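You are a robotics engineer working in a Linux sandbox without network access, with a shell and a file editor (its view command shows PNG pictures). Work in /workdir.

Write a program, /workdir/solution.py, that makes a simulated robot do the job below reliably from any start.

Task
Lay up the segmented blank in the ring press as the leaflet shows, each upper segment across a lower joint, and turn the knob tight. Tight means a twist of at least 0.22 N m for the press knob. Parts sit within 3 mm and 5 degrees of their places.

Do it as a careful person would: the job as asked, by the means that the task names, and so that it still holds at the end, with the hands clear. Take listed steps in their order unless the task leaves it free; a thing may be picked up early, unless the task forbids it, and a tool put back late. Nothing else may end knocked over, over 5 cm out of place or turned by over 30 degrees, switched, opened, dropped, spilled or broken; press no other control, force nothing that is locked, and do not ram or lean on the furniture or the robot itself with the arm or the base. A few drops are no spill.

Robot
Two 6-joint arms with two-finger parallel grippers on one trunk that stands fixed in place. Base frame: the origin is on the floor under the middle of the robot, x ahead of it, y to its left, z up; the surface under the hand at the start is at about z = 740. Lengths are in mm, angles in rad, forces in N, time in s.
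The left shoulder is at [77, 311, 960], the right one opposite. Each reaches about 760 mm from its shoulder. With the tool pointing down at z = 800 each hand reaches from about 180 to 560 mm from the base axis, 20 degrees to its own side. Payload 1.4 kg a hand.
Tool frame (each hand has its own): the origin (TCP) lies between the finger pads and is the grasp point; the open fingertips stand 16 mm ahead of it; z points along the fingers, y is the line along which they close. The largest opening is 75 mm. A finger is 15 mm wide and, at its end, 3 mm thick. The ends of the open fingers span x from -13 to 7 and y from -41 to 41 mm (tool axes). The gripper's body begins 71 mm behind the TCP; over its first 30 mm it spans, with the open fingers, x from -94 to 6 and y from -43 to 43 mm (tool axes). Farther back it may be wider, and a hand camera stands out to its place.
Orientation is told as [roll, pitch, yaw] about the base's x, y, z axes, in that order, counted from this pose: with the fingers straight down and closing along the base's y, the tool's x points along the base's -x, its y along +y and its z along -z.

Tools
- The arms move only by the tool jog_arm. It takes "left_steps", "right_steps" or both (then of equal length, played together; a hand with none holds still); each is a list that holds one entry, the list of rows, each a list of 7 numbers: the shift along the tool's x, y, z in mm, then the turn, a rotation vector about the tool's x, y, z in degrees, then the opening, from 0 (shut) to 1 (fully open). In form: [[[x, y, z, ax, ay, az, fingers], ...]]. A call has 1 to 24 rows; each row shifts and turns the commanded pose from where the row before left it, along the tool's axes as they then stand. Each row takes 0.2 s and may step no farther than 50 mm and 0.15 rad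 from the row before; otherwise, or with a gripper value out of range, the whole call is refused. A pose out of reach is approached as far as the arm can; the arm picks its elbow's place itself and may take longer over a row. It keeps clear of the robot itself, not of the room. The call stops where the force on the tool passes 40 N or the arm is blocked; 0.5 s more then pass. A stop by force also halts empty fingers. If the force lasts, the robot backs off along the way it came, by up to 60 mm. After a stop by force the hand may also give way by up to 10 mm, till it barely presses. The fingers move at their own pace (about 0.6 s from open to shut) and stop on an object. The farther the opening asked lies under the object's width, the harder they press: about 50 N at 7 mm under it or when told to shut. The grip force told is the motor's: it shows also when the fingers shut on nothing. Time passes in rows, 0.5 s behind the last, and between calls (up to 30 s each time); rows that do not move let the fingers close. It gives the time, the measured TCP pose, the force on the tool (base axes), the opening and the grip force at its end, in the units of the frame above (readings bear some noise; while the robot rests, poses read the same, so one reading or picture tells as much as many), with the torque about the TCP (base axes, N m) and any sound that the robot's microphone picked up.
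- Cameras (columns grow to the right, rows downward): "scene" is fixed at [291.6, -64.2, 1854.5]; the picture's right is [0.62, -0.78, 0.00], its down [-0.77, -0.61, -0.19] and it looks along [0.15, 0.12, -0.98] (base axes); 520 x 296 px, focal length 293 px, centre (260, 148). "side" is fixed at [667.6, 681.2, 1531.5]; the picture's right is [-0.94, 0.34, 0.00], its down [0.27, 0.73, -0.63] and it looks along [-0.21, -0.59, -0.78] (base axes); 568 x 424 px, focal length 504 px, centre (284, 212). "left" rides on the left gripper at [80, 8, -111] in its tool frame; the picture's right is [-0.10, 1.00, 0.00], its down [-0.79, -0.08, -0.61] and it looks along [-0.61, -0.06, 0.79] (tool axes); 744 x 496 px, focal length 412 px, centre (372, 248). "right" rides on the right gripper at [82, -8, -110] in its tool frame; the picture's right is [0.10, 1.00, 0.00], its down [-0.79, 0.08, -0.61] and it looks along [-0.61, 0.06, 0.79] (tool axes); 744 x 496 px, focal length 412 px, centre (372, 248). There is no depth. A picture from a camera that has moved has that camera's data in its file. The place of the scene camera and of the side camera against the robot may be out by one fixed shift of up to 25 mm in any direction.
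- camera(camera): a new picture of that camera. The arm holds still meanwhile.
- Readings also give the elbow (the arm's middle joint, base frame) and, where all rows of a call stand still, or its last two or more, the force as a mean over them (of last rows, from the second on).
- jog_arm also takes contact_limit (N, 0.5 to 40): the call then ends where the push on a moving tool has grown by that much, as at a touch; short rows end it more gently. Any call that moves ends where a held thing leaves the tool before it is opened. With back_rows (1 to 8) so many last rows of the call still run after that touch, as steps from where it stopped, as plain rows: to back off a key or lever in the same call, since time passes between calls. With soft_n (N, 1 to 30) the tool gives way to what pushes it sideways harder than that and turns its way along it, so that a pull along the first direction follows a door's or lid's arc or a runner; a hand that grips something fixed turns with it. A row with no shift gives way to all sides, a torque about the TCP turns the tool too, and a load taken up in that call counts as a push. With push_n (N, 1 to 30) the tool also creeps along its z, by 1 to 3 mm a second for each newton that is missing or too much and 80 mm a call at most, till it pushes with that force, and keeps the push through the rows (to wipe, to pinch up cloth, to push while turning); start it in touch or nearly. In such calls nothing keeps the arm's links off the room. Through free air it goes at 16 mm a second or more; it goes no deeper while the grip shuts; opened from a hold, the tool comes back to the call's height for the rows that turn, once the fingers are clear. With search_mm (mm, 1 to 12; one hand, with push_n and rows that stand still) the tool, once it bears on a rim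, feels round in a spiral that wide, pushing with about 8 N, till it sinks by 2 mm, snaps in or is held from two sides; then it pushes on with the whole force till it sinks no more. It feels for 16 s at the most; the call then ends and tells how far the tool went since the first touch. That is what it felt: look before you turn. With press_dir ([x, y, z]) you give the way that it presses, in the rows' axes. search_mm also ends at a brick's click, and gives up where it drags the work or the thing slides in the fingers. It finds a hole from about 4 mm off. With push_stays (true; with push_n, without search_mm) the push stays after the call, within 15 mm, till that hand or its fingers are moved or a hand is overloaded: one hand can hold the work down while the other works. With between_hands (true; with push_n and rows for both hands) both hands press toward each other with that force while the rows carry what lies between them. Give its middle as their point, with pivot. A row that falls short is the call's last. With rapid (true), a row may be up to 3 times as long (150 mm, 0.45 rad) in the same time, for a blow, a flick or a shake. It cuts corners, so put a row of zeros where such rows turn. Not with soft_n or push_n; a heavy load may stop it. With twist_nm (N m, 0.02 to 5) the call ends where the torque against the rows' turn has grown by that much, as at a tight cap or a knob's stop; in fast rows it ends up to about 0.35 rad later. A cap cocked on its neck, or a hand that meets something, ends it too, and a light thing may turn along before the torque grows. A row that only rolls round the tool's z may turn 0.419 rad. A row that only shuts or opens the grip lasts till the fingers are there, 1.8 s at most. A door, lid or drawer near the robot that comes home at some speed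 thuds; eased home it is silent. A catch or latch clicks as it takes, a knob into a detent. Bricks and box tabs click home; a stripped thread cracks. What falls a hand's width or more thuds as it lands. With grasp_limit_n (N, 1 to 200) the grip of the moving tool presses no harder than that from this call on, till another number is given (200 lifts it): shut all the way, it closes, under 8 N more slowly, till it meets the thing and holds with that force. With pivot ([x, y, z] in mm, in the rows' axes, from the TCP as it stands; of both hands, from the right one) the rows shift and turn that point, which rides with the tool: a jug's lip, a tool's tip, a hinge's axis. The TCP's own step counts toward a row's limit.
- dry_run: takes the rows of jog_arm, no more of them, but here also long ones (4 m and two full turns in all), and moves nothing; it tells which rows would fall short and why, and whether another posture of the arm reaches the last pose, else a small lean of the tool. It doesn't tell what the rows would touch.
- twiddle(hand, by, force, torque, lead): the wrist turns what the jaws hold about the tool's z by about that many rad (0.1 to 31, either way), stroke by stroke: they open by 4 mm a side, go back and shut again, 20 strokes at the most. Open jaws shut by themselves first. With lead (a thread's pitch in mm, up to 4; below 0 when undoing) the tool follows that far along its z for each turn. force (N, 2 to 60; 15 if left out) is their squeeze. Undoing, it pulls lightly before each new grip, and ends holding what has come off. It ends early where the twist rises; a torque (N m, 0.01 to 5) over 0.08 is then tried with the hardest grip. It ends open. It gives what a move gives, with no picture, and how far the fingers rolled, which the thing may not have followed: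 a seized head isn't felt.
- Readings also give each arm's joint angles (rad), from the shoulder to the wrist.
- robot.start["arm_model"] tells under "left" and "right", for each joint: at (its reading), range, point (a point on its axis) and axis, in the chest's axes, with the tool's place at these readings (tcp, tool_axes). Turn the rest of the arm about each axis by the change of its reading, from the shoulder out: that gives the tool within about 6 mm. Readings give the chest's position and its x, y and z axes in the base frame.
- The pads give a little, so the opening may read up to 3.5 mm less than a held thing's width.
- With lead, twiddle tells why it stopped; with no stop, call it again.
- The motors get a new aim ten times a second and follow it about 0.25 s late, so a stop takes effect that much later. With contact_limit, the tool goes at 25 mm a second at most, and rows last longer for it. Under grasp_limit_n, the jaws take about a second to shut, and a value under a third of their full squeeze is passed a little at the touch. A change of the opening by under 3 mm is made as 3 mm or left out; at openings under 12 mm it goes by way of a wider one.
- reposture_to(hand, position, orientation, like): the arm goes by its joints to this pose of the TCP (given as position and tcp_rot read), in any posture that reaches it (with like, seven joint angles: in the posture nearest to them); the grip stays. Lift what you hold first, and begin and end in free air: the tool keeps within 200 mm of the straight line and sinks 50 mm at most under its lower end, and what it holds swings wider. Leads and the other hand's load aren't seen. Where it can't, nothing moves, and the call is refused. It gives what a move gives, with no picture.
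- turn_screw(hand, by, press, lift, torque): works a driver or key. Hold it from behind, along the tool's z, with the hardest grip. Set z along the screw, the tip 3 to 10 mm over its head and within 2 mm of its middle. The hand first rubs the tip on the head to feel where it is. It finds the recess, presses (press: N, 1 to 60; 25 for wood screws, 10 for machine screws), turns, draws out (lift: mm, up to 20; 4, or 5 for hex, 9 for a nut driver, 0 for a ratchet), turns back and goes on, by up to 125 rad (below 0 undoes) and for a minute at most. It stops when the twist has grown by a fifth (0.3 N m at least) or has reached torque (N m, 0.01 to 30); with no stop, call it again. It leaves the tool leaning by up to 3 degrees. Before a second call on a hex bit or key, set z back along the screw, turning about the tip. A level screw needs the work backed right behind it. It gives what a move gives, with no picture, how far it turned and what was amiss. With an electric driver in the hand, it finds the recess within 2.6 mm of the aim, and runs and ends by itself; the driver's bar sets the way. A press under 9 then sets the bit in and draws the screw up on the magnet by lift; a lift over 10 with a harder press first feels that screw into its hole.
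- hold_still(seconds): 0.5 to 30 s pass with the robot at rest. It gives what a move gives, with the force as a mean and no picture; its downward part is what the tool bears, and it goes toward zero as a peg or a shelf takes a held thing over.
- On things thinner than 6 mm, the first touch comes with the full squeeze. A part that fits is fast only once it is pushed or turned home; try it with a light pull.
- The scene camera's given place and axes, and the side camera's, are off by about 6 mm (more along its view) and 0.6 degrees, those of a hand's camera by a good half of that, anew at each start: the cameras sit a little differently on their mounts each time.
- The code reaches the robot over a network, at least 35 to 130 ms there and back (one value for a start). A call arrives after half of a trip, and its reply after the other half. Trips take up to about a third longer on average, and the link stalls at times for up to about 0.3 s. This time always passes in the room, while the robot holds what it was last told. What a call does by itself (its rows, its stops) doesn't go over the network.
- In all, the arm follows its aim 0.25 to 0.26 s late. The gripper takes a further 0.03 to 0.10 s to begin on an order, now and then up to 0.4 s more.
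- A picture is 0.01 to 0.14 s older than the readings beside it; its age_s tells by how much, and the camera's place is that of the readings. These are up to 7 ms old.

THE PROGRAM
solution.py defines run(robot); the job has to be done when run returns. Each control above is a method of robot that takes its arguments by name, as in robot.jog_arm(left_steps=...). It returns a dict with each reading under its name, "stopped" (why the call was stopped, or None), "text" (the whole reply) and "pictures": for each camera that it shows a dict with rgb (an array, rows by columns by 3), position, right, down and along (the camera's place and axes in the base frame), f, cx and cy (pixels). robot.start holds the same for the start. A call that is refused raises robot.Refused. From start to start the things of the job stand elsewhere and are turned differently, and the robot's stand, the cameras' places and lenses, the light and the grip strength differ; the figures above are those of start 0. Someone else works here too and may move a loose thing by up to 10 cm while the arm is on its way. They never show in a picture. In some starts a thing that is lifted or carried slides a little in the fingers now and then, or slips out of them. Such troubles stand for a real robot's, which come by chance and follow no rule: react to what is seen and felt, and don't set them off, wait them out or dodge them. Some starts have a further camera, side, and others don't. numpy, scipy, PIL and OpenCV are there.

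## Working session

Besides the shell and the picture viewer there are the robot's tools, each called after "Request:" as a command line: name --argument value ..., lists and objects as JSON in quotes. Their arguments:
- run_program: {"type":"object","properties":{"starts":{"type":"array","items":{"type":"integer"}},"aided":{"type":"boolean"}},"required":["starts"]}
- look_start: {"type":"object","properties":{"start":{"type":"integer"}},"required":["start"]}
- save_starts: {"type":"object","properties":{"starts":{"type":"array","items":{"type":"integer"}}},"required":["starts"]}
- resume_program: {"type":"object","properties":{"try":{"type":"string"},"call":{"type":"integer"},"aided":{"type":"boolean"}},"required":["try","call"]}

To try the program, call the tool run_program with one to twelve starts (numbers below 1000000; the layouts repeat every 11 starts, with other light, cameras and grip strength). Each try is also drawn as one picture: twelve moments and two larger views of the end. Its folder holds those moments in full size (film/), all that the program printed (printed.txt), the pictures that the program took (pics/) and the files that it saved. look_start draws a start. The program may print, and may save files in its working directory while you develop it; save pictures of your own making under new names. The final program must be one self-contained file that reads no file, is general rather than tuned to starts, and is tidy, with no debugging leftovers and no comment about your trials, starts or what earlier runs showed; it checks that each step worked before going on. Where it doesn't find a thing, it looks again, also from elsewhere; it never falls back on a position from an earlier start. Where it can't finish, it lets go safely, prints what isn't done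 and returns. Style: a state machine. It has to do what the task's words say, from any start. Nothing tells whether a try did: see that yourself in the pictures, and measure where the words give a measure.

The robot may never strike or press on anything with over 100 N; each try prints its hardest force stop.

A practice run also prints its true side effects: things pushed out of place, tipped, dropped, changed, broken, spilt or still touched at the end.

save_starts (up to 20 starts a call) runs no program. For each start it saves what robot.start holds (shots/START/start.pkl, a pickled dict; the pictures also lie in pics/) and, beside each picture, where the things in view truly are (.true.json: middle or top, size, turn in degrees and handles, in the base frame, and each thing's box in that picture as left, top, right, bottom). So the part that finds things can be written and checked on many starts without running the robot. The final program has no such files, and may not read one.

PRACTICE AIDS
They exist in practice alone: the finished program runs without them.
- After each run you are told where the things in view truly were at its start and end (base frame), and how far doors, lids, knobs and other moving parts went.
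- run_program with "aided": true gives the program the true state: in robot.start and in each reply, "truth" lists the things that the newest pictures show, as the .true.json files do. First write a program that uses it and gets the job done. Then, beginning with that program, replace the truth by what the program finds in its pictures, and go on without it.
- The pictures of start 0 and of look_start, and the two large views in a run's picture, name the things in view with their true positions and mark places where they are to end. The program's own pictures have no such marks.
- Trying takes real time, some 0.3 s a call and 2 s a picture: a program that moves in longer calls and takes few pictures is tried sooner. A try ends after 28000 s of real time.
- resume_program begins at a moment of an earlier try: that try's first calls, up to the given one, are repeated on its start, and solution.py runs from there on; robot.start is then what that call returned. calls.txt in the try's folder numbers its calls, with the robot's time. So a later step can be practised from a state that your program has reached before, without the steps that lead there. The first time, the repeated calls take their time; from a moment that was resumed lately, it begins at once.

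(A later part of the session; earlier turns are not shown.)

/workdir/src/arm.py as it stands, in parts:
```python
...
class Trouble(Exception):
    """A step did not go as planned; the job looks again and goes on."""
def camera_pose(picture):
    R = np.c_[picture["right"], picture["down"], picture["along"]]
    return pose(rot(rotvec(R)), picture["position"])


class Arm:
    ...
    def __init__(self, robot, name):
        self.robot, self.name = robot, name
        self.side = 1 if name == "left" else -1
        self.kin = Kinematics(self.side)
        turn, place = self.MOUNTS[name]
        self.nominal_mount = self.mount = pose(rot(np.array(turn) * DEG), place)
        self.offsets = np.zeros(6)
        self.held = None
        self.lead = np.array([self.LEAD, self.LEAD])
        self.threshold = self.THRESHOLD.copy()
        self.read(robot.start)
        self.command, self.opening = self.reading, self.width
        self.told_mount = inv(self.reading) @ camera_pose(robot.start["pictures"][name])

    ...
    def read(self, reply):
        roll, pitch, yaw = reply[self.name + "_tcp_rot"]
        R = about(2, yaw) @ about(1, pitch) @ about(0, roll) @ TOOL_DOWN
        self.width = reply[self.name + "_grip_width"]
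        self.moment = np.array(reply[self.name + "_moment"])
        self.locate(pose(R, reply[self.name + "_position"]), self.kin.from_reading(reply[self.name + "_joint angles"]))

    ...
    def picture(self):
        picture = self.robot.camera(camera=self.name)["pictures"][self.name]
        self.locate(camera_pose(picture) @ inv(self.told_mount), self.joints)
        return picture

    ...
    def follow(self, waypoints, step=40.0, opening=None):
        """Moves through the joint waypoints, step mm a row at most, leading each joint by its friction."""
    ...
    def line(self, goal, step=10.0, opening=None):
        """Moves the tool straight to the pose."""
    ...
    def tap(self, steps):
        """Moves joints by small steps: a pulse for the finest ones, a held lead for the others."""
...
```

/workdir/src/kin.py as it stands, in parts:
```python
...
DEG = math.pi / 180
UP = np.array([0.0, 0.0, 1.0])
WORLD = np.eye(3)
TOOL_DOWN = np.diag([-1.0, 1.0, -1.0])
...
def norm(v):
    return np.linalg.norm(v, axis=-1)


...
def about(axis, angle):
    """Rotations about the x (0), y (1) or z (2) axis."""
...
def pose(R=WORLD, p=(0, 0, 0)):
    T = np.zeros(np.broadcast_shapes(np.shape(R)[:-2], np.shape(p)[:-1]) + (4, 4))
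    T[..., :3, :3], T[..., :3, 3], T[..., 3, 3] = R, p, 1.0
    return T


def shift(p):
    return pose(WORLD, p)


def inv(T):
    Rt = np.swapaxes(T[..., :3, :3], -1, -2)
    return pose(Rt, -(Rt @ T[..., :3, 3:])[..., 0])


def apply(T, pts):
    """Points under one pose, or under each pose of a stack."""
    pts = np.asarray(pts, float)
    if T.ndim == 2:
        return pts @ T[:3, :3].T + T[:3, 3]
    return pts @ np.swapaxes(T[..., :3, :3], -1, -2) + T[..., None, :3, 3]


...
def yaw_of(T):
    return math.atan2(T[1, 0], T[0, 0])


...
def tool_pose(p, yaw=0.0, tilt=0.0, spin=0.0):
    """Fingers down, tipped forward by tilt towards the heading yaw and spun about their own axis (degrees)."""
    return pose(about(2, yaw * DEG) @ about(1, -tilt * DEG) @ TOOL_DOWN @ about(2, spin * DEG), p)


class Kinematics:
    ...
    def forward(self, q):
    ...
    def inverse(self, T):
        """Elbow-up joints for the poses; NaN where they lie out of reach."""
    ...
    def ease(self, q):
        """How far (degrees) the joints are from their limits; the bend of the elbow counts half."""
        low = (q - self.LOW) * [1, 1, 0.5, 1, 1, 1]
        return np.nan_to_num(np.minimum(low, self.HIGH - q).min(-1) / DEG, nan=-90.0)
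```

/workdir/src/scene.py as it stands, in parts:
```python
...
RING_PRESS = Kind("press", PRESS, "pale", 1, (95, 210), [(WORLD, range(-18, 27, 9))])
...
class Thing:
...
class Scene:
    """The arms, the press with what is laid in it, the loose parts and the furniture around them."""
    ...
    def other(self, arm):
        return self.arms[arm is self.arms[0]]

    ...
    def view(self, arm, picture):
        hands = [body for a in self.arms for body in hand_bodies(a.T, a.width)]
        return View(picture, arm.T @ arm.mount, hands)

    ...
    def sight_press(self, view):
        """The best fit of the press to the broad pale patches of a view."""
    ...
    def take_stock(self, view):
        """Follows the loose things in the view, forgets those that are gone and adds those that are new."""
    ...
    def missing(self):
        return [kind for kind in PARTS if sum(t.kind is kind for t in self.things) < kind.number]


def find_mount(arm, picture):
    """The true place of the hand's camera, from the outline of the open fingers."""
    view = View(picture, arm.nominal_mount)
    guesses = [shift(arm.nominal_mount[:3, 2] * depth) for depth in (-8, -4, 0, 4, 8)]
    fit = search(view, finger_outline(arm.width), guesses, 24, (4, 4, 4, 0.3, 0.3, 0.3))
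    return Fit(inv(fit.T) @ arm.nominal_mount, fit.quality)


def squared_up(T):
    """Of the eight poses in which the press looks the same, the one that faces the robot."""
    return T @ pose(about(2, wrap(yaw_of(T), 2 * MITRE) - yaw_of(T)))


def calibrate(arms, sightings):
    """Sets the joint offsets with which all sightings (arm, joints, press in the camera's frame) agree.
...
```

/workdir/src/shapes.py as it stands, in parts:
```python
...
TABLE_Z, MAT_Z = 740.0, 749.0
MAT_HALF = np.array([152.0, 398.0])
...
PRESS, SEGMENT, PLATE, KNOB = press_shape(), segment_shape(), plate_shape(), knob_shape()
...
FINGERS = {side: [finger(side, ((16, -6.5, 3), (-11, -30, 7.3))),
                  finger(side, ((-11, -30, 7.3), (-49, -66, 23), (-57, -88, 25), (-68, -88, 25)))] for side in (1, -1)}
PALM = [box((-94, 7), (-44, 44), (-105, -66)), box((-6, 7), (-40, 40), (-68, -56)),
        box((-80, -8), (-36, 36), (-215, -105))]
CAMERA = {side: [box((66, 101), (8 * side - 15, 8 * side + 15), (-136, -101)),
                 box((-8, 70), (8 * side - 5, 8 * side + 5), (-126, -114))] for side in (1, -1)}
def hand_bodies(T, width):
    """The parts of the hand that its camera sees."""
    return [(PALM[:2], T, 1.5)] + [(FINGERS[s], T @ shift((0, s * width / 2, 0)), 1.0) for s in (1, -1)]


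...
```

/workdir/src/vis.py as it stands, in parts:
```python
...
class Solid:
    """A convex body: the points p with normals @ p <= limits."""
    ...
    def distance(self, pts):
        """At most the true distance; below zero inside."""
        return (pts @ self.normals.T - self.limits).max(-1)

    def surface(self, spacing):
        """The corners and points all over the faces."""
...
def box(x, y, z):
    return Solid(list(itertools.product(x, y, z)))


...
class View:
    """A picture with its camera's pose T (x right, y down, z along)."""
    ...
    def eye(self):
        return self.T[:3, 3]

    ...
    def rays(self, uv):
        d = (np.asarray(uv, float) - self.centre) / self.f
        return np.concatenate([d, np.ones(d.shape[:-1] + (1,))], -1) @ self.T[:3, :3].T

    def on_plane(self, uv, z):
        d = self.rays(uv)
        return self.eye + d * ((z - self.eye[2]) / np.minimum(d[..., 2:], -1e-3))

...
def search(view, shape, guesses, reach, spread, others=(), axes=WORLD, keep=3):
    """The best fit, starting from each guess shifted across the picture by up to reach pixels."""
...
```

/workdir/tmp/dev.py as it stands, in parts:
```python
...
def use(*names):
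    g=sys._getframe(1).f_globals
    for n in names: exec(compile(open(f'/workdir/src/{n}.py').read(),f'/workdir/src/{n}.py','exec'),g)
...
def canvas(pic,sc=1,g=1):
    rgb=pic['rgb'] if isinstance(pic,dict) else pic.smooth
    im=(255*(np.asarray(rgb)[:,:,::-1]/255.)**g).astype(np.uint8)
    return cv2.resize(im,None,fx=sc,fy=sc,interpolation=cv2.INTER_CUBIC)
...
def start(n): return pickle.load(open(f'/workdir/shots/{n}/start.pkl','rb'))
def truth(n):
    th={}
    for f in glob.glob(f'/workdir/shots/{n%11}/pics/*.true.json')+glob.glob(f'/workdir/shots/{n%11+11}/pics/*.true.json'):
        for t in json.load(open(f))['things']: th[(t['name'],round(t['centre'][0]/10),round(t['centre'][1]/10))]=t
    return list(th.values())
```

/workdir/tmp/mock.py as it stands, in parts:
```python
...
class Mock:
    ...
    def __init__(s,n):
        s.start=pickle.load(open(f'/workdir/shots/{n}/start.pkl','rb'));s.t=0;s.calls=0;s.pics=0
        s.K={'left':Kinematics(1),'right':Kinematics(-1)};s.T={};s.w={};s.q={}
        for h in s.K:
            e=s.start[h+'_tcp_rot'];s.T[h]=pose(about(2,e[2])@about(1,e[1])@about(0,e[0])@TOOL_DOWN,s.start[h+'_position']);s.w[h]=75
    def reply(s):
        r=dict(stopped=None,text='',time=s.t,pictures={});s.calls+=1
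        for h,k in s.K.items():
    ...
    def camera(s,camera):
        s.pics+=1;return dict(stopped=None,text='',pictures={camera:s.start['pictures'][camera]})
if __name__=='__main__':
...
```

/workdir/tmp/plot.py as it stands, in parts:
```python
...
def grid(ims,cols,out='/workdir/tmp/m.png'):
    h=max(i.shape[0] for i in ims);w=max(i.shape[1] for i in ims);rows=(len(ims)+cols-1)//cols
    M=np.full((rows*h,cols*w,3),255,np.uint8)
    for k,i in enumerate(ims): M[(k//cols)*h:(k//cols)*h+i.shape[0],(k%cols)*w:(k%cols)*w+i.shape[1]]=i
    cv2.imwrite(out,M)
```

```bash
cd /workdir && cat > tmp/b3.py <<'E'
import sys;sys.path.insert(0,'/workdir/tmp')
from dev import *
use('kin','vis','shapes','arm','colour','scene')
for n,off,press,bl,tl,tr,br,boards,bench in ((1,(0,0),(420,205),(431,137),(483,41),(632,156),(566,234),[(292,110),(240,72),(367,38),(553,338),(627,261),(697,311),(622,399)],[(166,184),(85,240)]),
   (3,(0,414),(413,594),(440,545),(505,445),(604,580),(503,636),[(333,480),(319,431),(427,461),(469,758),(578,708),(616,781)],[(236,547),(148,574),(314,826)]),
   (2,(728,0),(1147,257),None,None,None,(1106,350),[(1330,208),(1355,344),(1447,337),(958,264),(877,272),(972,409)],[(874,112),(1185,75)]),
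   (8,(728,414),(1141,652),(1268,636),(1356,694),None,(1120,766),[(1256,555),(1295,524),(1362,632),(979,740),(905,787)],[(921,587),(885,527)])):
    p=start(n)['pictures']['scene'];v=View(p,camera_pose(p));f=lambda uv:(np.array(uv)-off+.5)/1.4-.5
    py=[x for x in truth(n) if 'press' in x['name']][0]['centre'][1]
    c=v.on_plane(f(press),763)-[570,0,763];c[2]=0;print(n,'py',py,'shift',c-[0,py,0])
    for b,t in ((bl,tl),(br,tr)):
        if b is None: continue
        B=v.on_plane(f(b),742);print('  bottom',B-c)
        if t: d=v.rays(f(t));print('  top',v.eye+d*(B[1]-v.eye[1])/d[1]-c)
    print('  boards',[(v.on_plane(f(b),760)-c)[:2].round().tolist() for b in boards])
    print('  bench',[[(v.on_plane(f(b),z)-c+[0,py,0])[:2].round().tolist() for z in (800,860)] for b in bench])
E
python3 tmp/b3.py; python3 - <<'E'
import sys;sys.path.insert(0,'/workdir/tmp')
from dev import *
ims=[canvas(start(n)['pictures']['side'],1.2,.6) for n in range(20) if 'side' in start(n)['pictures']][:4]
print([n for n in range(20) if 'side' in start(n)['pictures']]);grid(ims,2)
E
```

```text
1 py -40.0 shift [10.   0.3  0. ]
  bottom [739.9  113.12 742.  ]
  top [ 857.76  113.12 1061.41]
  bottom [ 780.08 -316.66  742.  ]
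  top [1151.99 -316.66  625.2 ]
  boards [[528.0, 433.0], [508.0, 621.0], [833.0, 446.0], [547.0, -453.0], [823.0, -467.0], [841.0, -662.0], [550.0, -653.0]]
  bench [[[152.0, 450.0], [151.0, 419.0]], [[-80.0, 479.0], [-70.0, 446.0]]]
3 py 150.0 shift [ -8.79 -10.39   0.  ]
  bottom [719.53 121.81 742.  ]
  top [ 799.1   121.81 1123.14]
  bottom [ 756.63 -206.29  742.  ]
  top [ 939.75 -206.29  967.76]
  boards [[500.0, 454.0], [527.0, 655.0], [808.0, 406.0], [514.0, -458.0], [835.0, -457.0], [825.0, -645.0]]
  bench [[[150.0, 466.0], [157.0, 427.0]], [[-103.0, 478.0], [-81.0, 439.0]], [[107.0, -299.0], [117.0, -293.0]]]
2 py 146.0 shift [-3.04  9.67  0.  ]
  bottom [ 763.27 -128.16  742.  ]
  boards [[524.0, 453.0], [836.0, 430.0], [854.0, 640.0], [517.0, -438.0], [506.0, -626.0], [838.0, -440.0]]
  bench [[[129.0, -442.0], [158.0, -416.0]], [[152.0, 311.0], [180.0, 294.0]]]
8 py -50.0 shift [5.69 6.67 0.  ]
  bottom [730.97 310.4  742.  ]
  top [949.55 310.4  851.12]
  bottom [ 760.   -211.28  742.  ]
  boards [[535.0, 447.0], [527.0, 614.0], [869.0, 510.0], [515.0, -452.0], [505.0, -643.0]]
  bench [[[93.0, -423.0], [133.0, -417.0]], [[-136.0, -419.0], [-82.0, -413.0]]]
[0, 1, 2, 3, 4, 5, 6, 7, 8, 9, 10, 11, 12, 13, 14, 15, 16, 17, 18, 19]
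```

View /workdir/tmp/m.png

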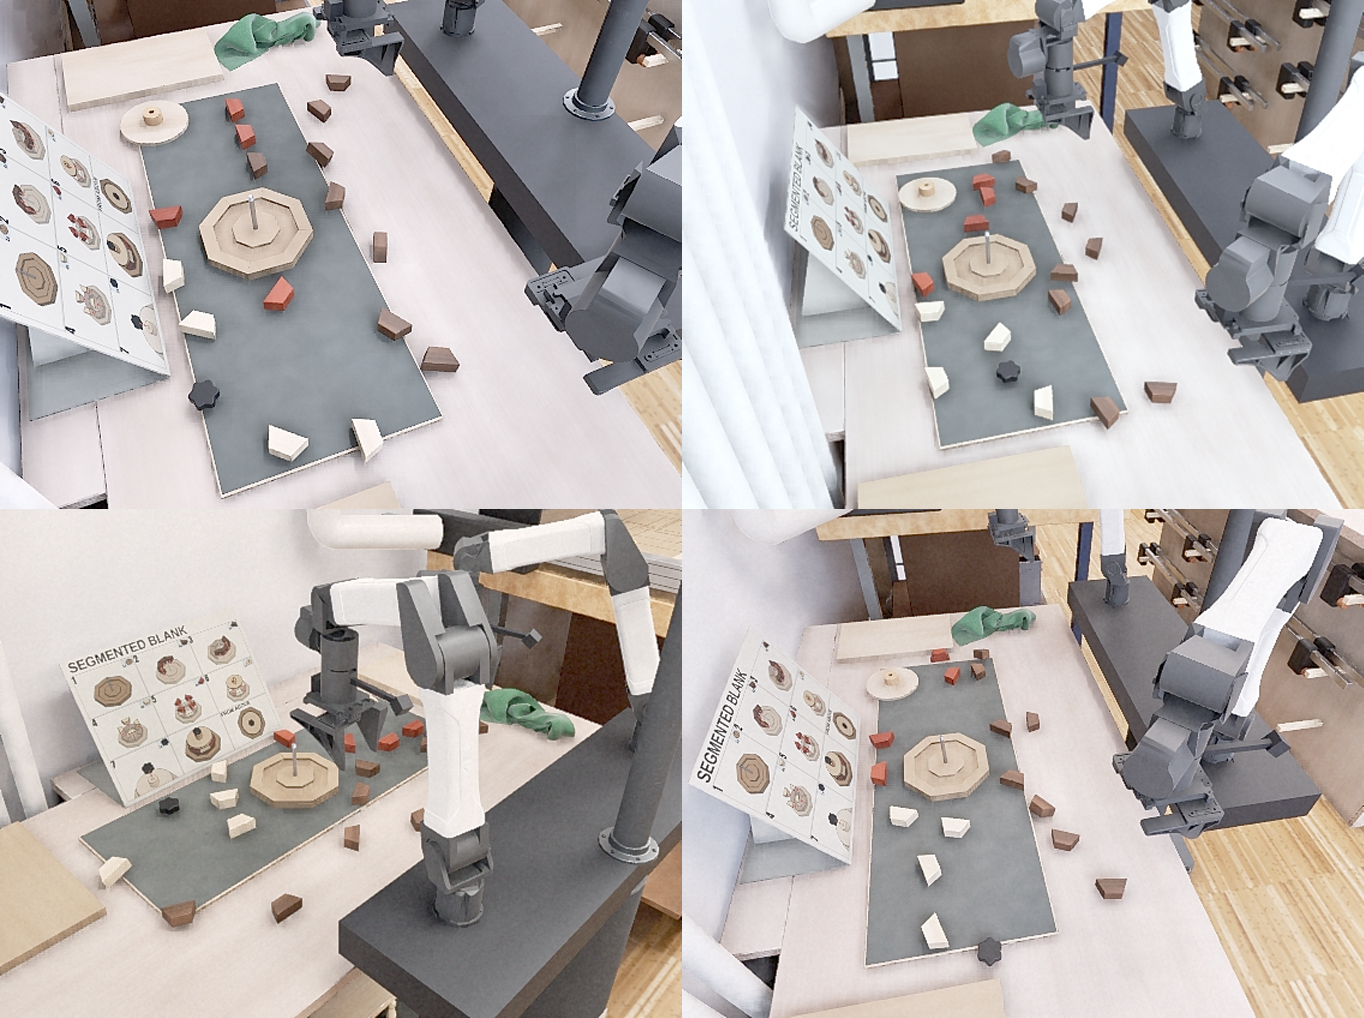

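```bash
cd /workdir && cat > src/plan.py <<'E'


# --------------------------------------------------------------------------- free room and ways through it

# Furniture: the robot's own bench in the base frame; mat, leaflet stand, boards and cloth around the press's home.
BENCH = box((-150, 190), (-430, 430), (700, 895))
SURROUNDINGS = [box((-MAT_HALF[0], MAT_HALF[0]), (-MAT_HALF[1], MAT_HALF[1]), (-30, 0)),
                Solid([(x, y, z) for y in (-340, 340) for x, z in ((182, -9), (380, 270), (380, -9))]),
                box((-60, 300), (462, 700), (-30, 16)), box((-60, 300), (-700, -462), (-30, 16)),
                box((-290, -60), (-700, -490), (-30, 45))]


def hand_dots(side):
    """Points over the hand with the fingers shut, the room each needs, and the way each moves as they open."""
    parts = [(s, 13.0, 5.0, 0) for s in PALM] + [(s, 13.0, 3.0, 0) for s in CAMERA[side]]
    for way, (tip, root) in FINGERS.items():
        parts += [(tip, 4.5, 0.0, way), (root, 8.0, 1.5, way)]
    dots = [s.surface(spacing) for s, spacing, _, _ in parts]
    room, ways = (np.concatenate([np.full(len(d), part[i]) for d, part in zip(dots, parts)]) for i in (2, 3))
    return np.concatenate(dots), room, np.outer(ways, (0, 0.5, 0))


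HAND_DOTS = {side: hand_dots(side) for side in (1, -1)}
FAR = 25.0


class Room:
    """The obstacles as they stand, for asking how near a hand comes to them."""

    def __init__(self, scene, arm, *left_out):
        self.arm, other = arm, scene.other(arm)
        bodies = scene.bodies(arm.held, *left_out) + [([BENCH], np.eye(4), 0)]
        bodies += [([s], scene.home, 0) for s in SURROUNDINGS]
        bodies += hand_bodies(other.T, other.width) + [(PALM[2:] + CAMERA[other.side], other.T, 0)]
        self.solids = [(s, inv(T)) for solids, T, _ in bodies for s in solids]
        corners = [apply(T, s.corners) for solids, T, _ in bodies for s in solids]
        self.low = np.array([c.min(0) for c in corners]) - FAR
        self.high = np.array([c.max(0) for c in corners]) + FAR

    def gaps(self, pts):
        """The distance of each point from the nearest obstacle, up to FAR."""
        flat = pts.reshape(-1, 3)
        out = np.minimum(flat[:, 2] - TABLE_Z, FAR)
        x, y, z = flat.T.copy()
        for i in np.flatnonzero(((self.low < flat.max(0)) & (self.high > flat.min(0))).all(1)):
            (solid, back), low, high = self.solids[i], self.low[i], self.high[i]
            near = np.flatnonzero((z < high[2]) & (y > low[1]) & (y < high[1]) & (x > low[0]) & (x < high[0]))
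            if len(near):
                out[near] = np.minimum(out[near], solid.distance(apply(back, flat[near])))
        return out.reshape(pts.shape[:-1])

    def clearance(self, T, width, load=None):
        """The room to spare around the hand, and the points it carries, at each pose of a stack."""
        dots, room, ways = HAND_DOTS[self.arm.side]
        dots = dots + ways * width
        if load is not None:
            dots, room = np.r_[dots, load], np.r_[room, np.zeros(len(load))]
        return np.concatenate([(self.gaps(apply(T[i:i + 100], dots)) - room).min(-1) for i in range(0, len(T), 100)])

    def raised(self, q, height):
        """The joints for the same pose higher up, and drawn in where it would be out of reach."""
        kin = self.arm.kin
        inward = -np.array([math.cos(q[0]), math.sin(q[0]), 0.0])
        qs = kin.inverse(shift(height * UP + np.outer(np.arange(0, 90, 6), inward)) @ kin.forward(q))
        fit = kin.ease(qs) > min(kin.ease(q), 6.0) - 1.0
        return qs[fit.argmax()] if fit.any() else q - [0, height / 500, 0, 0, 0, 0]

    def way(self, goal, width, load=None):
        """Joint waypoints to the goal: the lowest way that keeps well clear of everything."""
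        kin, start = self.arm.kin, self.arm.q
        heights = kin.forward(np.array([start, goal]))[:, 2, 3]
        spare = self.clearance(kin.forward(np.array([start, goal])), width, load)
        best = (-math.inf, None)
        for level in (0, *(heights.min() + np.array([15, 30, 50, 75, 105, 140, 190]))):
            lifts = np.maximum(level - heights, 0)
            knots = np.array([start, self.raised(start, lifts[0]), self.raised(goal, lifts[1]), goal])
            n = int(np.abs(knots[2] - knots[1]).max() / (1.5 * DEG)) + 2
            qs = np.concatenate([np.linspace(a, b, k) for a, b, k in zip(knots, knots[1:], (4, n, 4))])
            T = kin.forward(qs)
            away = norm(T[:, None, :3, 3] - T[[0, -1], :3, 3])
            wanted = np.minimum((spare - 1.5 + 0.2 * away).min(1), 13.0)
            slack = (self.clearance(T, width, load) - wanted).min()
            best = max(best, (slack, knots[1:]), key=lambda entry: entry[0])
            if slack >= 0:
                break
        if best[0] < -6:
            raise Trouble(f"no free way for the {self.arm.name} arm")
        return best[1]

    def viewpoint(self, spot, distance, turn=0.0, steepest=15, spin=0.0):
        """Joints with which the camera looks down on the spot from that far, or None; turn is off the arm's line."""
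        arm = self.arm
        heading = math.degrees(math.atan2(*(spot - arm.kin.base)[1::-1])) + turn
        R = np.array([tool_pose((0, 0, 0), heading, slant - 27, spin) for slant in range(steepest, 76, 5)])
        aim = arm.mount[:3, 3] + distance * (arm.mount[:3, :3] @ (0, -0.19, 0.98))
        T = shift(spot) @ R @ shift(-aim)
        qs = arm.kin.inverse(T)
        fit = (arm.kin.ease(qs) > 9) & (self.clearance(T, arm.width) > 14)
        return qs[fit.argmax()] if fit.any() else None
E
cat > src/skills.py <<'E'


# --------------------------------------------------------------------------- moving and looking

class Worker:
    """What the arms can do in the scene."""

    def __init__(self, robot):
        self.scene = Scene(robot)
        self.arms = self.scene.arms
        self.busy = list(self.arms)

    def travel(self, arm, q, opening=None):
        """Takes the arm to the joints by a free way, the other arm having made room."""
        self.park(self.scene.other(arm))
        self.move(arm, q, opening)

    def move(self, arm, q, opening=None):
        if arm not in self.busy:
            self.busy.append(arm)
        load = None if arm.held is None else apply(arm.in_hand, arm.held.shape.dots)
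        arm.follow(Room(self.scene, arm).way(q, max(arm.width, opening or 0.0), load), opening=opening)

    def park(self, arm):
        if arm in self.busy:
            self.move(arm, arm.kin.inverse(tool_pose((290, 470 * arm.side, 950), 35 * arm.side, 10)))
            self.busy.remove(arm)

    def nearest_arm(self, spot):
        return min(self.arms, key=lambda arm: norm(spot - arm.kin.base))

    def look_at(self, arm, spot, distance, turn=0.0, steepest=15, spin=0.0):
        """A view of the spot, or None if the arm cannot get one."""
        self.park(self.scene.other(arm))
        q = Room(self.scene, arm).viewpoint(spot, distance, turn, steepest, spin)
        if q is None:
            return None
        self.move(arm, q)
        return self.scene.look(arm)
E
cat > tmp/e8.py <<'E'
import pickle, time
np.set_printoptions(precision=2, suppress=True, linewidth=200)
def run(robot):
    t0 = time.time(); W = Worker(robot); S = W.scene; log = dict(cal=[], survey=[], taps=[])
    def look(arm):
        p = arm.picture(); W.last = dict(arm=arm.name, pic=p, joints=[a.joints for a in S.arms], w=[a.width for a in S.arms]); return S.view(arm, p)
    S.look = look
    for a in S.arms: a.mount = find_mount(a, robot.start['pictures'][a.name]).T
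    fits = [S.sight_press(S.view(a, robot.start['pictures'][a.name])) for a in S.arms]
    print('start fits', [round(f.quality, 2) for f in fits])
    f = max(fits, key=lambda f: f.quality)
    S.home = pose(about(2, yaw_of(squared_up(f.T))), (*f.T[:2, 3], MAT_Z)); S.press = Thing(RING_PRESS, S.home)
    sight = []
    for a in S.arms:
        for d, turn, steep, spin in ((330, 0, 15, 0), (300, 35, 35, 20), (240, 0, 60, -30), (300, -35, 35, 30), (360, -15, 45, -35), (250, 15, 45, 0)):
            v = W.look_at(a, S.press.p + 20 * UP, d, turn, steep, spin)
            if v is None: print('no view', a.name, d, turn); continue
            f = S.sight_press(v); print(round(f.quality, 2), end=' ')
            if f.quality > .68: sight.append((a, a.joints, inv(v.T) @ squared_up(f.T))); log['cal'].append((a.name, a.joints, sight[-1][2]))
    P, e = calibrate(S.arms, sight); S.home = P; S.press.T = P
    print('press', P[:3, 3], yaw_of(P) / DEG, e, [a.offsets / DEG for a in S.arms]); log['P'] = P; log['off'] = [a.offsets for a in S.arms]; log['mount'] = [a.mount for a in S.arms]
    for a in S.arms[::-1]:
        ys = [y for y in P[1, 3] + np.array([-360, -130, 130, 360]) if W.nearest_arm(np.array([500, y, 750])) is a]
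        for x, y in [(620, y) for y in ys] + [(350, y) for y in ys[::-1]]:
            v = W.look_at(a, np.array([x, y, MAT_Z]), 340)
            if v is None: print('no view', a.name, x, y); continue
            log['survey'].append(W.last); S.take_stock(v)
    print('missing', [k.name for k in S.missing()], len(S.things), 'real', time.time() - t0)
    rng = np.random.default_rng(1)
    if robot.start['time'] < 1 and abs(P[1, 3]) < 20 or P[1, 3] > 130:
      for a in S.arms:
        v = W.look_at(a, S.press.p + 20 * UP, 230, 0, 50); T = S.sight_press(v).T; q0 = a.q; ways = np.ones(6)
        for k in range(45):
            ways = np.where(rng.random(6) < .18, -ways, ways); ways = np.where((a.q - q0) * ways > 1.5 * DEG, -ways, ways)
            a.tap(ways * rng.uniform(.1, .45, 6) * DEG); v = S.look(a)
            f = search(v, PRESS, [T], 20, (30, 30, 20, 4, 4, 8)); T = f.T
            log['taps'].append((a.name, a.joints, inv(v.T) @ f.T, f.quality))
    pickle.dump(log, open('log.pkl', 'wb'))
E
cat > build.sh <<'E'
#!/bin/sh
cd /workdir; cat src/kin.py src/vis.py src/shapes.py src/arm.py src/colour.py src/scene.py src/plan.py src/skills.py "$@" > solution.py
E
chmod +x build.sh; ./build.sh tmp/e8.py; python3 - <<'E'
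import sys;sys.path.insert(0,'/workdir/tmp')
from dev import *
use('kin','vis','shapes','arm','colour','scene','plan','skills')
print([len(x) for x in HAND_DOTS[1]])
from mock import Mock
for n in (0,1,2,3,5):
  m=Mock(n);W=Worker(m);S=W.scene
  fits = [S.sight_press(S.view(a, m.start['pictures'][a.name])) for a in S.arms];print([round(f.quality,2) for f in fits])
  f = max(fits, key=lambda f: f.quality)
  S.home = pose(about(2, yaw_of(squared_up(f.T))), (*f.T[:2, 3], MAT_Z)); S.press = Thing(RING_PRESS, S.home);t=time.time()
  for a in S.arms:
    for d, turn, steep, spin in ((330, 0, 15, 0), (300, 35, 35, 20), (240, 0, 60, -30), (300, -35, 35, 30), (360, -15, 45, -35), (250, 15, 45, 0)):
        v = W.look_at(a, S.press.p + 20 * UP, d, turn, steep, spin)
        if n==0 or v is None: print(a.name,v is not None,a.q/DEG,a.T[:3,3])
  for a in S.arms[::-1]:
        ys = [y for y in S.home[1, 3] + np.array([-360, -130, 130, 360]) if W.nearest_arm(np.array([500, y, 750])) is a]
        for x, y in [(620, y) for y in ys] + [(350, y) for y in ys[::-1]]:
            v = W.look_at(a, np.array([x, y, MAT_Z]), 340)
            if n==0 or v is None: print(a.name,x,y,v is not None,a.q/DEG,a.T[:3,3])
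  print(time.time()-t,m.t)
E
```

```text
[1172, 1172, 1172]
[0.0, 0.84]
left True [ -0.51  -4.65 129.54  92.56  -2.02  -1.14] [112.79 292.79 968.25]
left True [ -6.38 -11.2  141.5   87.95  -1.82 -14.81] [ 70.54 282.2  944.22]
MOCK: out of range left [ 71.7  282.07 943.71] [-0.11 -0.27  2.47  1.54 -0.03 -0.26]
left True [  2.62 -28.85 156.    60.67 -14.52  -4.14] [110.72 257.5  865.05]
left True [ -1.2    7.28 105.09 106.28  -0.33   6.33] [ 178.62  301.41 1023.69]
MOCK: out of range left [249.44 291.17 971.99] [-0.05  0.17  1.79  1.54 -0.02  0.08]
MOCK: out of range left [263.58 278.62 972.02] [-0.09  0.21  1.73  1.54 -0.03  0.04]
MOCK: out of range left [279.58 261.83 971.55] [-0.14  0.27  1.66  1.54 -0.04 -0.01]
MOCK: out of range left [293.77 243.98 970.58] [-0.19  0.32  1.59  1.54 -0.05 -0.05]
left True [  4.37 -15.   135.01  79.34  -6.05   4.12] [133.84 291.22 932.75]
left True [ -4.07 -10.19 140.76  87.38  -3.46  -8.31] [ 75.48 282.46 943.87]
right True [31.82 27.7  73.59 90.39 -1.85 27.89] [ 313.59 -124.78  976.58]
right True [29.82 26.37 76.84 87.46 -1.77 21.61] [ 318.85 -138.91  969.92]
right True [ 37.28   5.34 102.79  64.46 -16.08  28.11] [ 305.3  -146.09  961.05]
right True [32.82 23.96 78.36 88.91  1.94 36.9 ] [ 293.25 -111.46  979.66]
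right True [34.12 21.08 80.1  81.01 -6.06 29.  ] [ 322.22 -117.88  977.7 ]
right True [31.94 24.69 79.71 86.43 -4.03 25.4 ] [ 309.21 -136.21  967.57]
right 620 -358.15914230459543 True [ 19.02   7.14 105.51  77.92  -2.49  16.08] [ 262.88 -224.83  954.1 ]
right 620 -128.15914230459543 True [27.25 21.01 84.59 83.99 -2.14 23.67] [ 309.77 -158.48  967.55]
right 350 -128.15914230459543 True [30.06 17.64 86.65 76.14  3.51 26.4 ] [ 314.27 -118.48  970.72]
right 350 -358.15914230459543 True [ 29.67  -2.3  111.5   73.68   8.16  26.46] [ 220.53 -159.02  966.28]
left 620 131.84085769540457 True [  9.39  -0.68 121.56  83.26  -2.34   7.87] [178.32 318.76 948.12]
left 620 361.84085769540457 True [ 22.66   7.17 106.04  78.2   -2.44  20.  ] [254.   389.64 952.66]
left 350 361.84085769540457 True [ 29.43   3.83 104.61  73.59   4.72  26.61] [253.73 447.59 966.23]
left 350 131.84085769540457 True [ 13.01 -16.61 135.88  71.13   5.25  11.75] [154.01 346.5  918.41]
0.4321305751800537 105.40000000000002
[0.13, 0.19]
left False [ 31.25   5.75 101.87  73.01   0.51  30.73] [267.8 454.1 966. ]
left False [ 31.25   5.75 101.87  73.01   0.51  30.73] [267.8 454.1 966. ]
left False [ 31.25   5.75 101.87  73.01   0.51  30.73] [267.8 454.1 966. ]
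left False [ 31.25   5.75 101.87  73.01   0.51  30.73] [267.8 454.1 966. ]
left False [ 31.25   5.75 101.87  73.01   0.51  30.73] [267.8 454.1 966. ]
left False [ 31.25   5.75 101.87  73.01   0.51  30.73] [267.8 454.1 966. ]
MOCK: out of range right [ 349.05 -320.78  963.43] [-0.06  0.46  1.39  1.54  0.   -0.06]
MOCK: out of range right [ 372.14 -339.25  958.26] [-0.13  0.54  1.28  1.54  0.03 -0.1 ]
MOCK: out of range right [ 303.38 -345.41  953.59] [-0.12  0.4   1.57  1.54 -0.02 -0.26]
MOCK: out of range right [ 356.92 -306.63  977.34] [-0.02  0.43  1.35  1.54 -0.02  0.09]
MOCK: out of range right [ 290.77 -324.55  964.85] [-0.05  0.32  1.63  1.54 -0.05 -0.09]
MOCK: out of range right [ 301.68 -335.5   960.61] [-0.1   0.37  1.58  1.54 -0.05 -0.08]
MOCK: out of range right [ 314.02 -350.34  954.63] [-0.15  0.43  1.52  1.54 -0.04 -0.07]
0.275099515914917 74.80000000000001
[0.82, 0.15]
0.34156274795532227 88.99999999999999
[0.0, 0.0]Traceback (most recent call last):
  File "<stdin>", line 13, in <module>
  File "/workdir/src/skills.py", line 34, in look_at
    self.park(self.scene.other(arm))
    ~~~~~~~~~^^^^^^^^^^^^^^^^^^^^^^^
  File "/workdir/src/skills.py", line 26, in park
    self.move(arm, arm.kin.inverse(tool_pose((290, 470 * arm.side, 950), 35 * arm.side, 10)))
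    ~~~~~~~~~^^^^^^^^^^^^^^^^^^^^^^^^^^^^^^^^^^^^^^^^^^^^^^^^^^^^^^^^^^^^^^^^^^^^^^^^^^^^^^^^
  File "/workdir/src/skills.py", line 22, in move
    arm.follow(Room(self.scene, arm).way(q, max(arm.width, opening or 0.0), load), opening=opening)
    ~~~~~~~~~~^^^^^^^^^^^^^^^^^^^^^^^^^^^^^^^^^^^^^^^^^^^^^^^^^^^^^^^^^^^^^^^^^^^^^^^^^^^^^^^^^^^^^
  File "/workdir/src/arm.py", line 117, in follow
    self.play([*aims, aims[-1], aims[-1], path[-1]], opening)
    ~~~~~~~~~^^^^^^^^^^^^^^^^^^^^^^^^^^^^^^^^^^^^^^^^^^^^^^^^
  File "/workdir/src/arm.py", line 86, in play
    reply = self.robot.jog_arm(**{self.name + "_steps": [rows[i:i + 24]]}, **options)
  File "/workdir/tmp/mock.py", line 23, in jog_arm
    assert np.linalg.norm(row[:3])<=50*f and np.radians(np.linalg.norm(row[3:6]))<=.15*f and 0<=row[6]<=1,row
           ^^^^^^^^^^^^^^^^^^^^^^^^^^^^^^^^^^^^^^^^^^^^^^^^^^^^^^^^^^^^^^^^^^^^^^^^^^^^^^^^^^^^^^^^^^^^^^
AssertionError: [-0.03764718787147103, -4.266286962215872, 0.12151190395900358, 0.4065217191945909, -2.5890500676204278, 4.932367041878974, 1.0013333333333332]
```

```bash
cd /workdir && python3 - <<'E'
s=open('tmp/mock.py').read()
s=s.replace('''s.T[h]=pose(about(2,e[2])@about(1,e[1])@about(0,e[0])@TOOL_DOWN,s.start[h+'_position']);s.w[h]=75
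''','''s.T[h]=pose(about(2,e[2])@about(1,e[1])@about(0,e[0])@TOOL_DOWN,s.start[h+'_position']);s.w[h]=75
            p=s.start['pictures'][h];s.M[h]=inv(s.T[h])@pose(np.c_[p['right'],p['down'],p['along']],p['position'])
''').replace("s.q={}","s.q={};s.M={}")
s=s.replace('''s.pics+=1;return dict(stopped=None,text='',pictures={camera:s.start['pictures'][camera]})''','''s.pics+=1;p=dict(s.start['pictures'][camera])
        if camera in s.M: C=s.T[camera]@s.M[camera];p.update(position=C[:3,3],right=C[:3,0],down=C[:3,1],along=C[:3,2])
        return dict(stopped=None,text='',pictures={camera:p})''')
open('tmp/mock.py','w').write(s)
s=open('src/arm.py').read()
s=s.replace("self.command, self.opening = self.reading, self.width","self.command, self.opening = self.reading, self.OPEN")
open('src/arm.py','w').write(s)
s=open('tmp/e8.py').read()
s=s.replace('''    fits = [S.sight_press(S.view(a, robot.start['pictures'][a.name])) for a in S.arms]
    print('start fits', [round(f.quality, 2) for f in fits])
    f = max(fits, key=lambda f: f.quality)
''','''    for y in (0, 200, -200):
        spot = np.array([570, y, MAT_Z]); v = W.look_at(W.nearest_arm(spot), spot, 380); f = S.sight_press(v); print('first', round(f.quality, 2))
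        if f.quality > .68: break
''')
open('tmp/e8.py','w').write(s)
E
./build.sh tmp/e8.py; python3 - <<'E'
import sys;sys.path.insert(0,'/workdir/tmp')
from dev import *
use('kin','vis','shapes','arm','colour','scene','plan','skills')
from mock import Mock
for n in (0,1,2,3,5):
  m=Mock(n);W=Worker(m);S=W.scene
  py=[x for x in truth(n) if 'press' in x['name']][0]['centre'][1]
  for y in (0,200,-200):
    spot = np.array([570, y, MAT_Z]); v = W.look_at(W.nearest_arm(spot), spot, 380);assert v
  S.home = pose(WORLD,(570,py, MAT_Z)); S.press = Thing(RING_PRESS, S.home);t=time.time()
  for a in S.arms:
    for d, turn, steep, spin in ((330, 0, 15, 0), (300, 35, 35, 20), (240, 0, 60, -30), (300, -35, 35, 30), (360, -15, 45, -35), (250, 15, 45, 0)):
        v = W.look_at(a, S.press.p + 20 * UP, d, turn, steep, spin)
        if n==0 or v is None: print(a.name,v is not None,a.q/DEG,a.T[:3,3])
  for a in S.arms[::-1]:
        ys = [y for y in S.home[1, 3] + np.array([-360, -130, 130, 360]) if W.nearest_arm(np.array([500, y, 750])) is a]
        for x, y in [(620, y) for y in ys] + [(350, y) for y in ys[::-1]]:
            v = W.look_at(a, np.array([x, y, MAT_Z]), 340)
            if n==0 or v is None: print(a.name,x,y,v is not None,a.q/DEG,a.T[:3,3],np.degrees(np.arccos(-v.T[2,2])) if v else 0)
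  print(time.time()-t,m.t)
E
```

```text
left True [-29.69  51.72  39.78  75.51  -0.17   0.75] [481.23  59.87 933.05]
left True [-36.7   54.37  41.99  69.91  11.75 -19.82] [473.53  15.78 903.4 ]
left True [-29.11  38.64  88.82  19.55  -0.74 -28.86] [497.84  29.48 842.53]
left True [-20.8   50.17  52.18  60.86 -15.94  72.3 ] [556.33 105.73 896.49]
left True [-27.29  34.77  66.57  61.51  -5.53 -17.66] [448.9   66.37 947.49]
left True [-32.26  58.69  42.43  61.61   5.12 -16.01] [508.5   20.22 866.37]
right True [29.7  51.7  39.82 75.48  0.17 -0.75] [481.2  -59.88 933.02]
right True [ 23.13  56.37  38.49  71.63  12.01 -20.91] [516.91 -83.91 902.25]
right True [ 31.24  38.95  87.93  20.12  -0.42 -29.35] [513.4  -51.59 843.94]
right True [ 37.71  55.9   39.4   71.18 -11.99  70.81] [476.66  29.82 903.22]
right True [ 31.72  35.96  64.03  62.68  -4.96 -19.5 ] [464.92 -83.82 950.27]
right True [ 28.03  59.55  40.78  62.44   5.31 -16.63] [526.82 -48.27 866.35]
right 620 -360.0 True [-7.   39.13 64.63 63.24  0.2  -0.86] [ 506.63 -354.92  920.7 ] 50.71236119977311
right 620 -130.0 True [16.04 45.88 53.11 68.01  0.19 -0.82] [ 513.66 -169.63  920.7 ] 50.712361199773085
right 350 -130.0 True [29.24 20.07 89.54 77.39 -0.14 -1.13] [ 312.4  -160.19  949.08] 30.800617856256313
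right 350 -360.0 True [-12.98  11.35 100.75  74.9   -0.16  -1.28] [ 301.85 -357.22  949.08] 30.800617856256306
left 620 130.0 True [-16.04  45.89  53.08  68.03  -0.19   0.82] [513.69 169.63 920.73] 50.70506590073075
left 620 360.0 True [ 7.   39.14 64.61 63.25 -0.2   0.86] [506.66 354.94 920.73] 50.70506590073074
left 350 360.0 True [ 12.98  11.35 100.74  74.91   0.16   1.28] [301.89 357.23 949.1 ] 30.79373284609042
left 350 130.0 True [-29.23  20.08  89.53  77.4    0.14   1.14] [312.43 160.18 949.1 ] 30.793732846090524
0.3369467258453369 89.79999999999998
0.2713332176208496 88.59999999999998
0.3067011833190918 88.59999999999998
0.28735780715942383 89.8
0.29019618034362793 87.59999999999998
```

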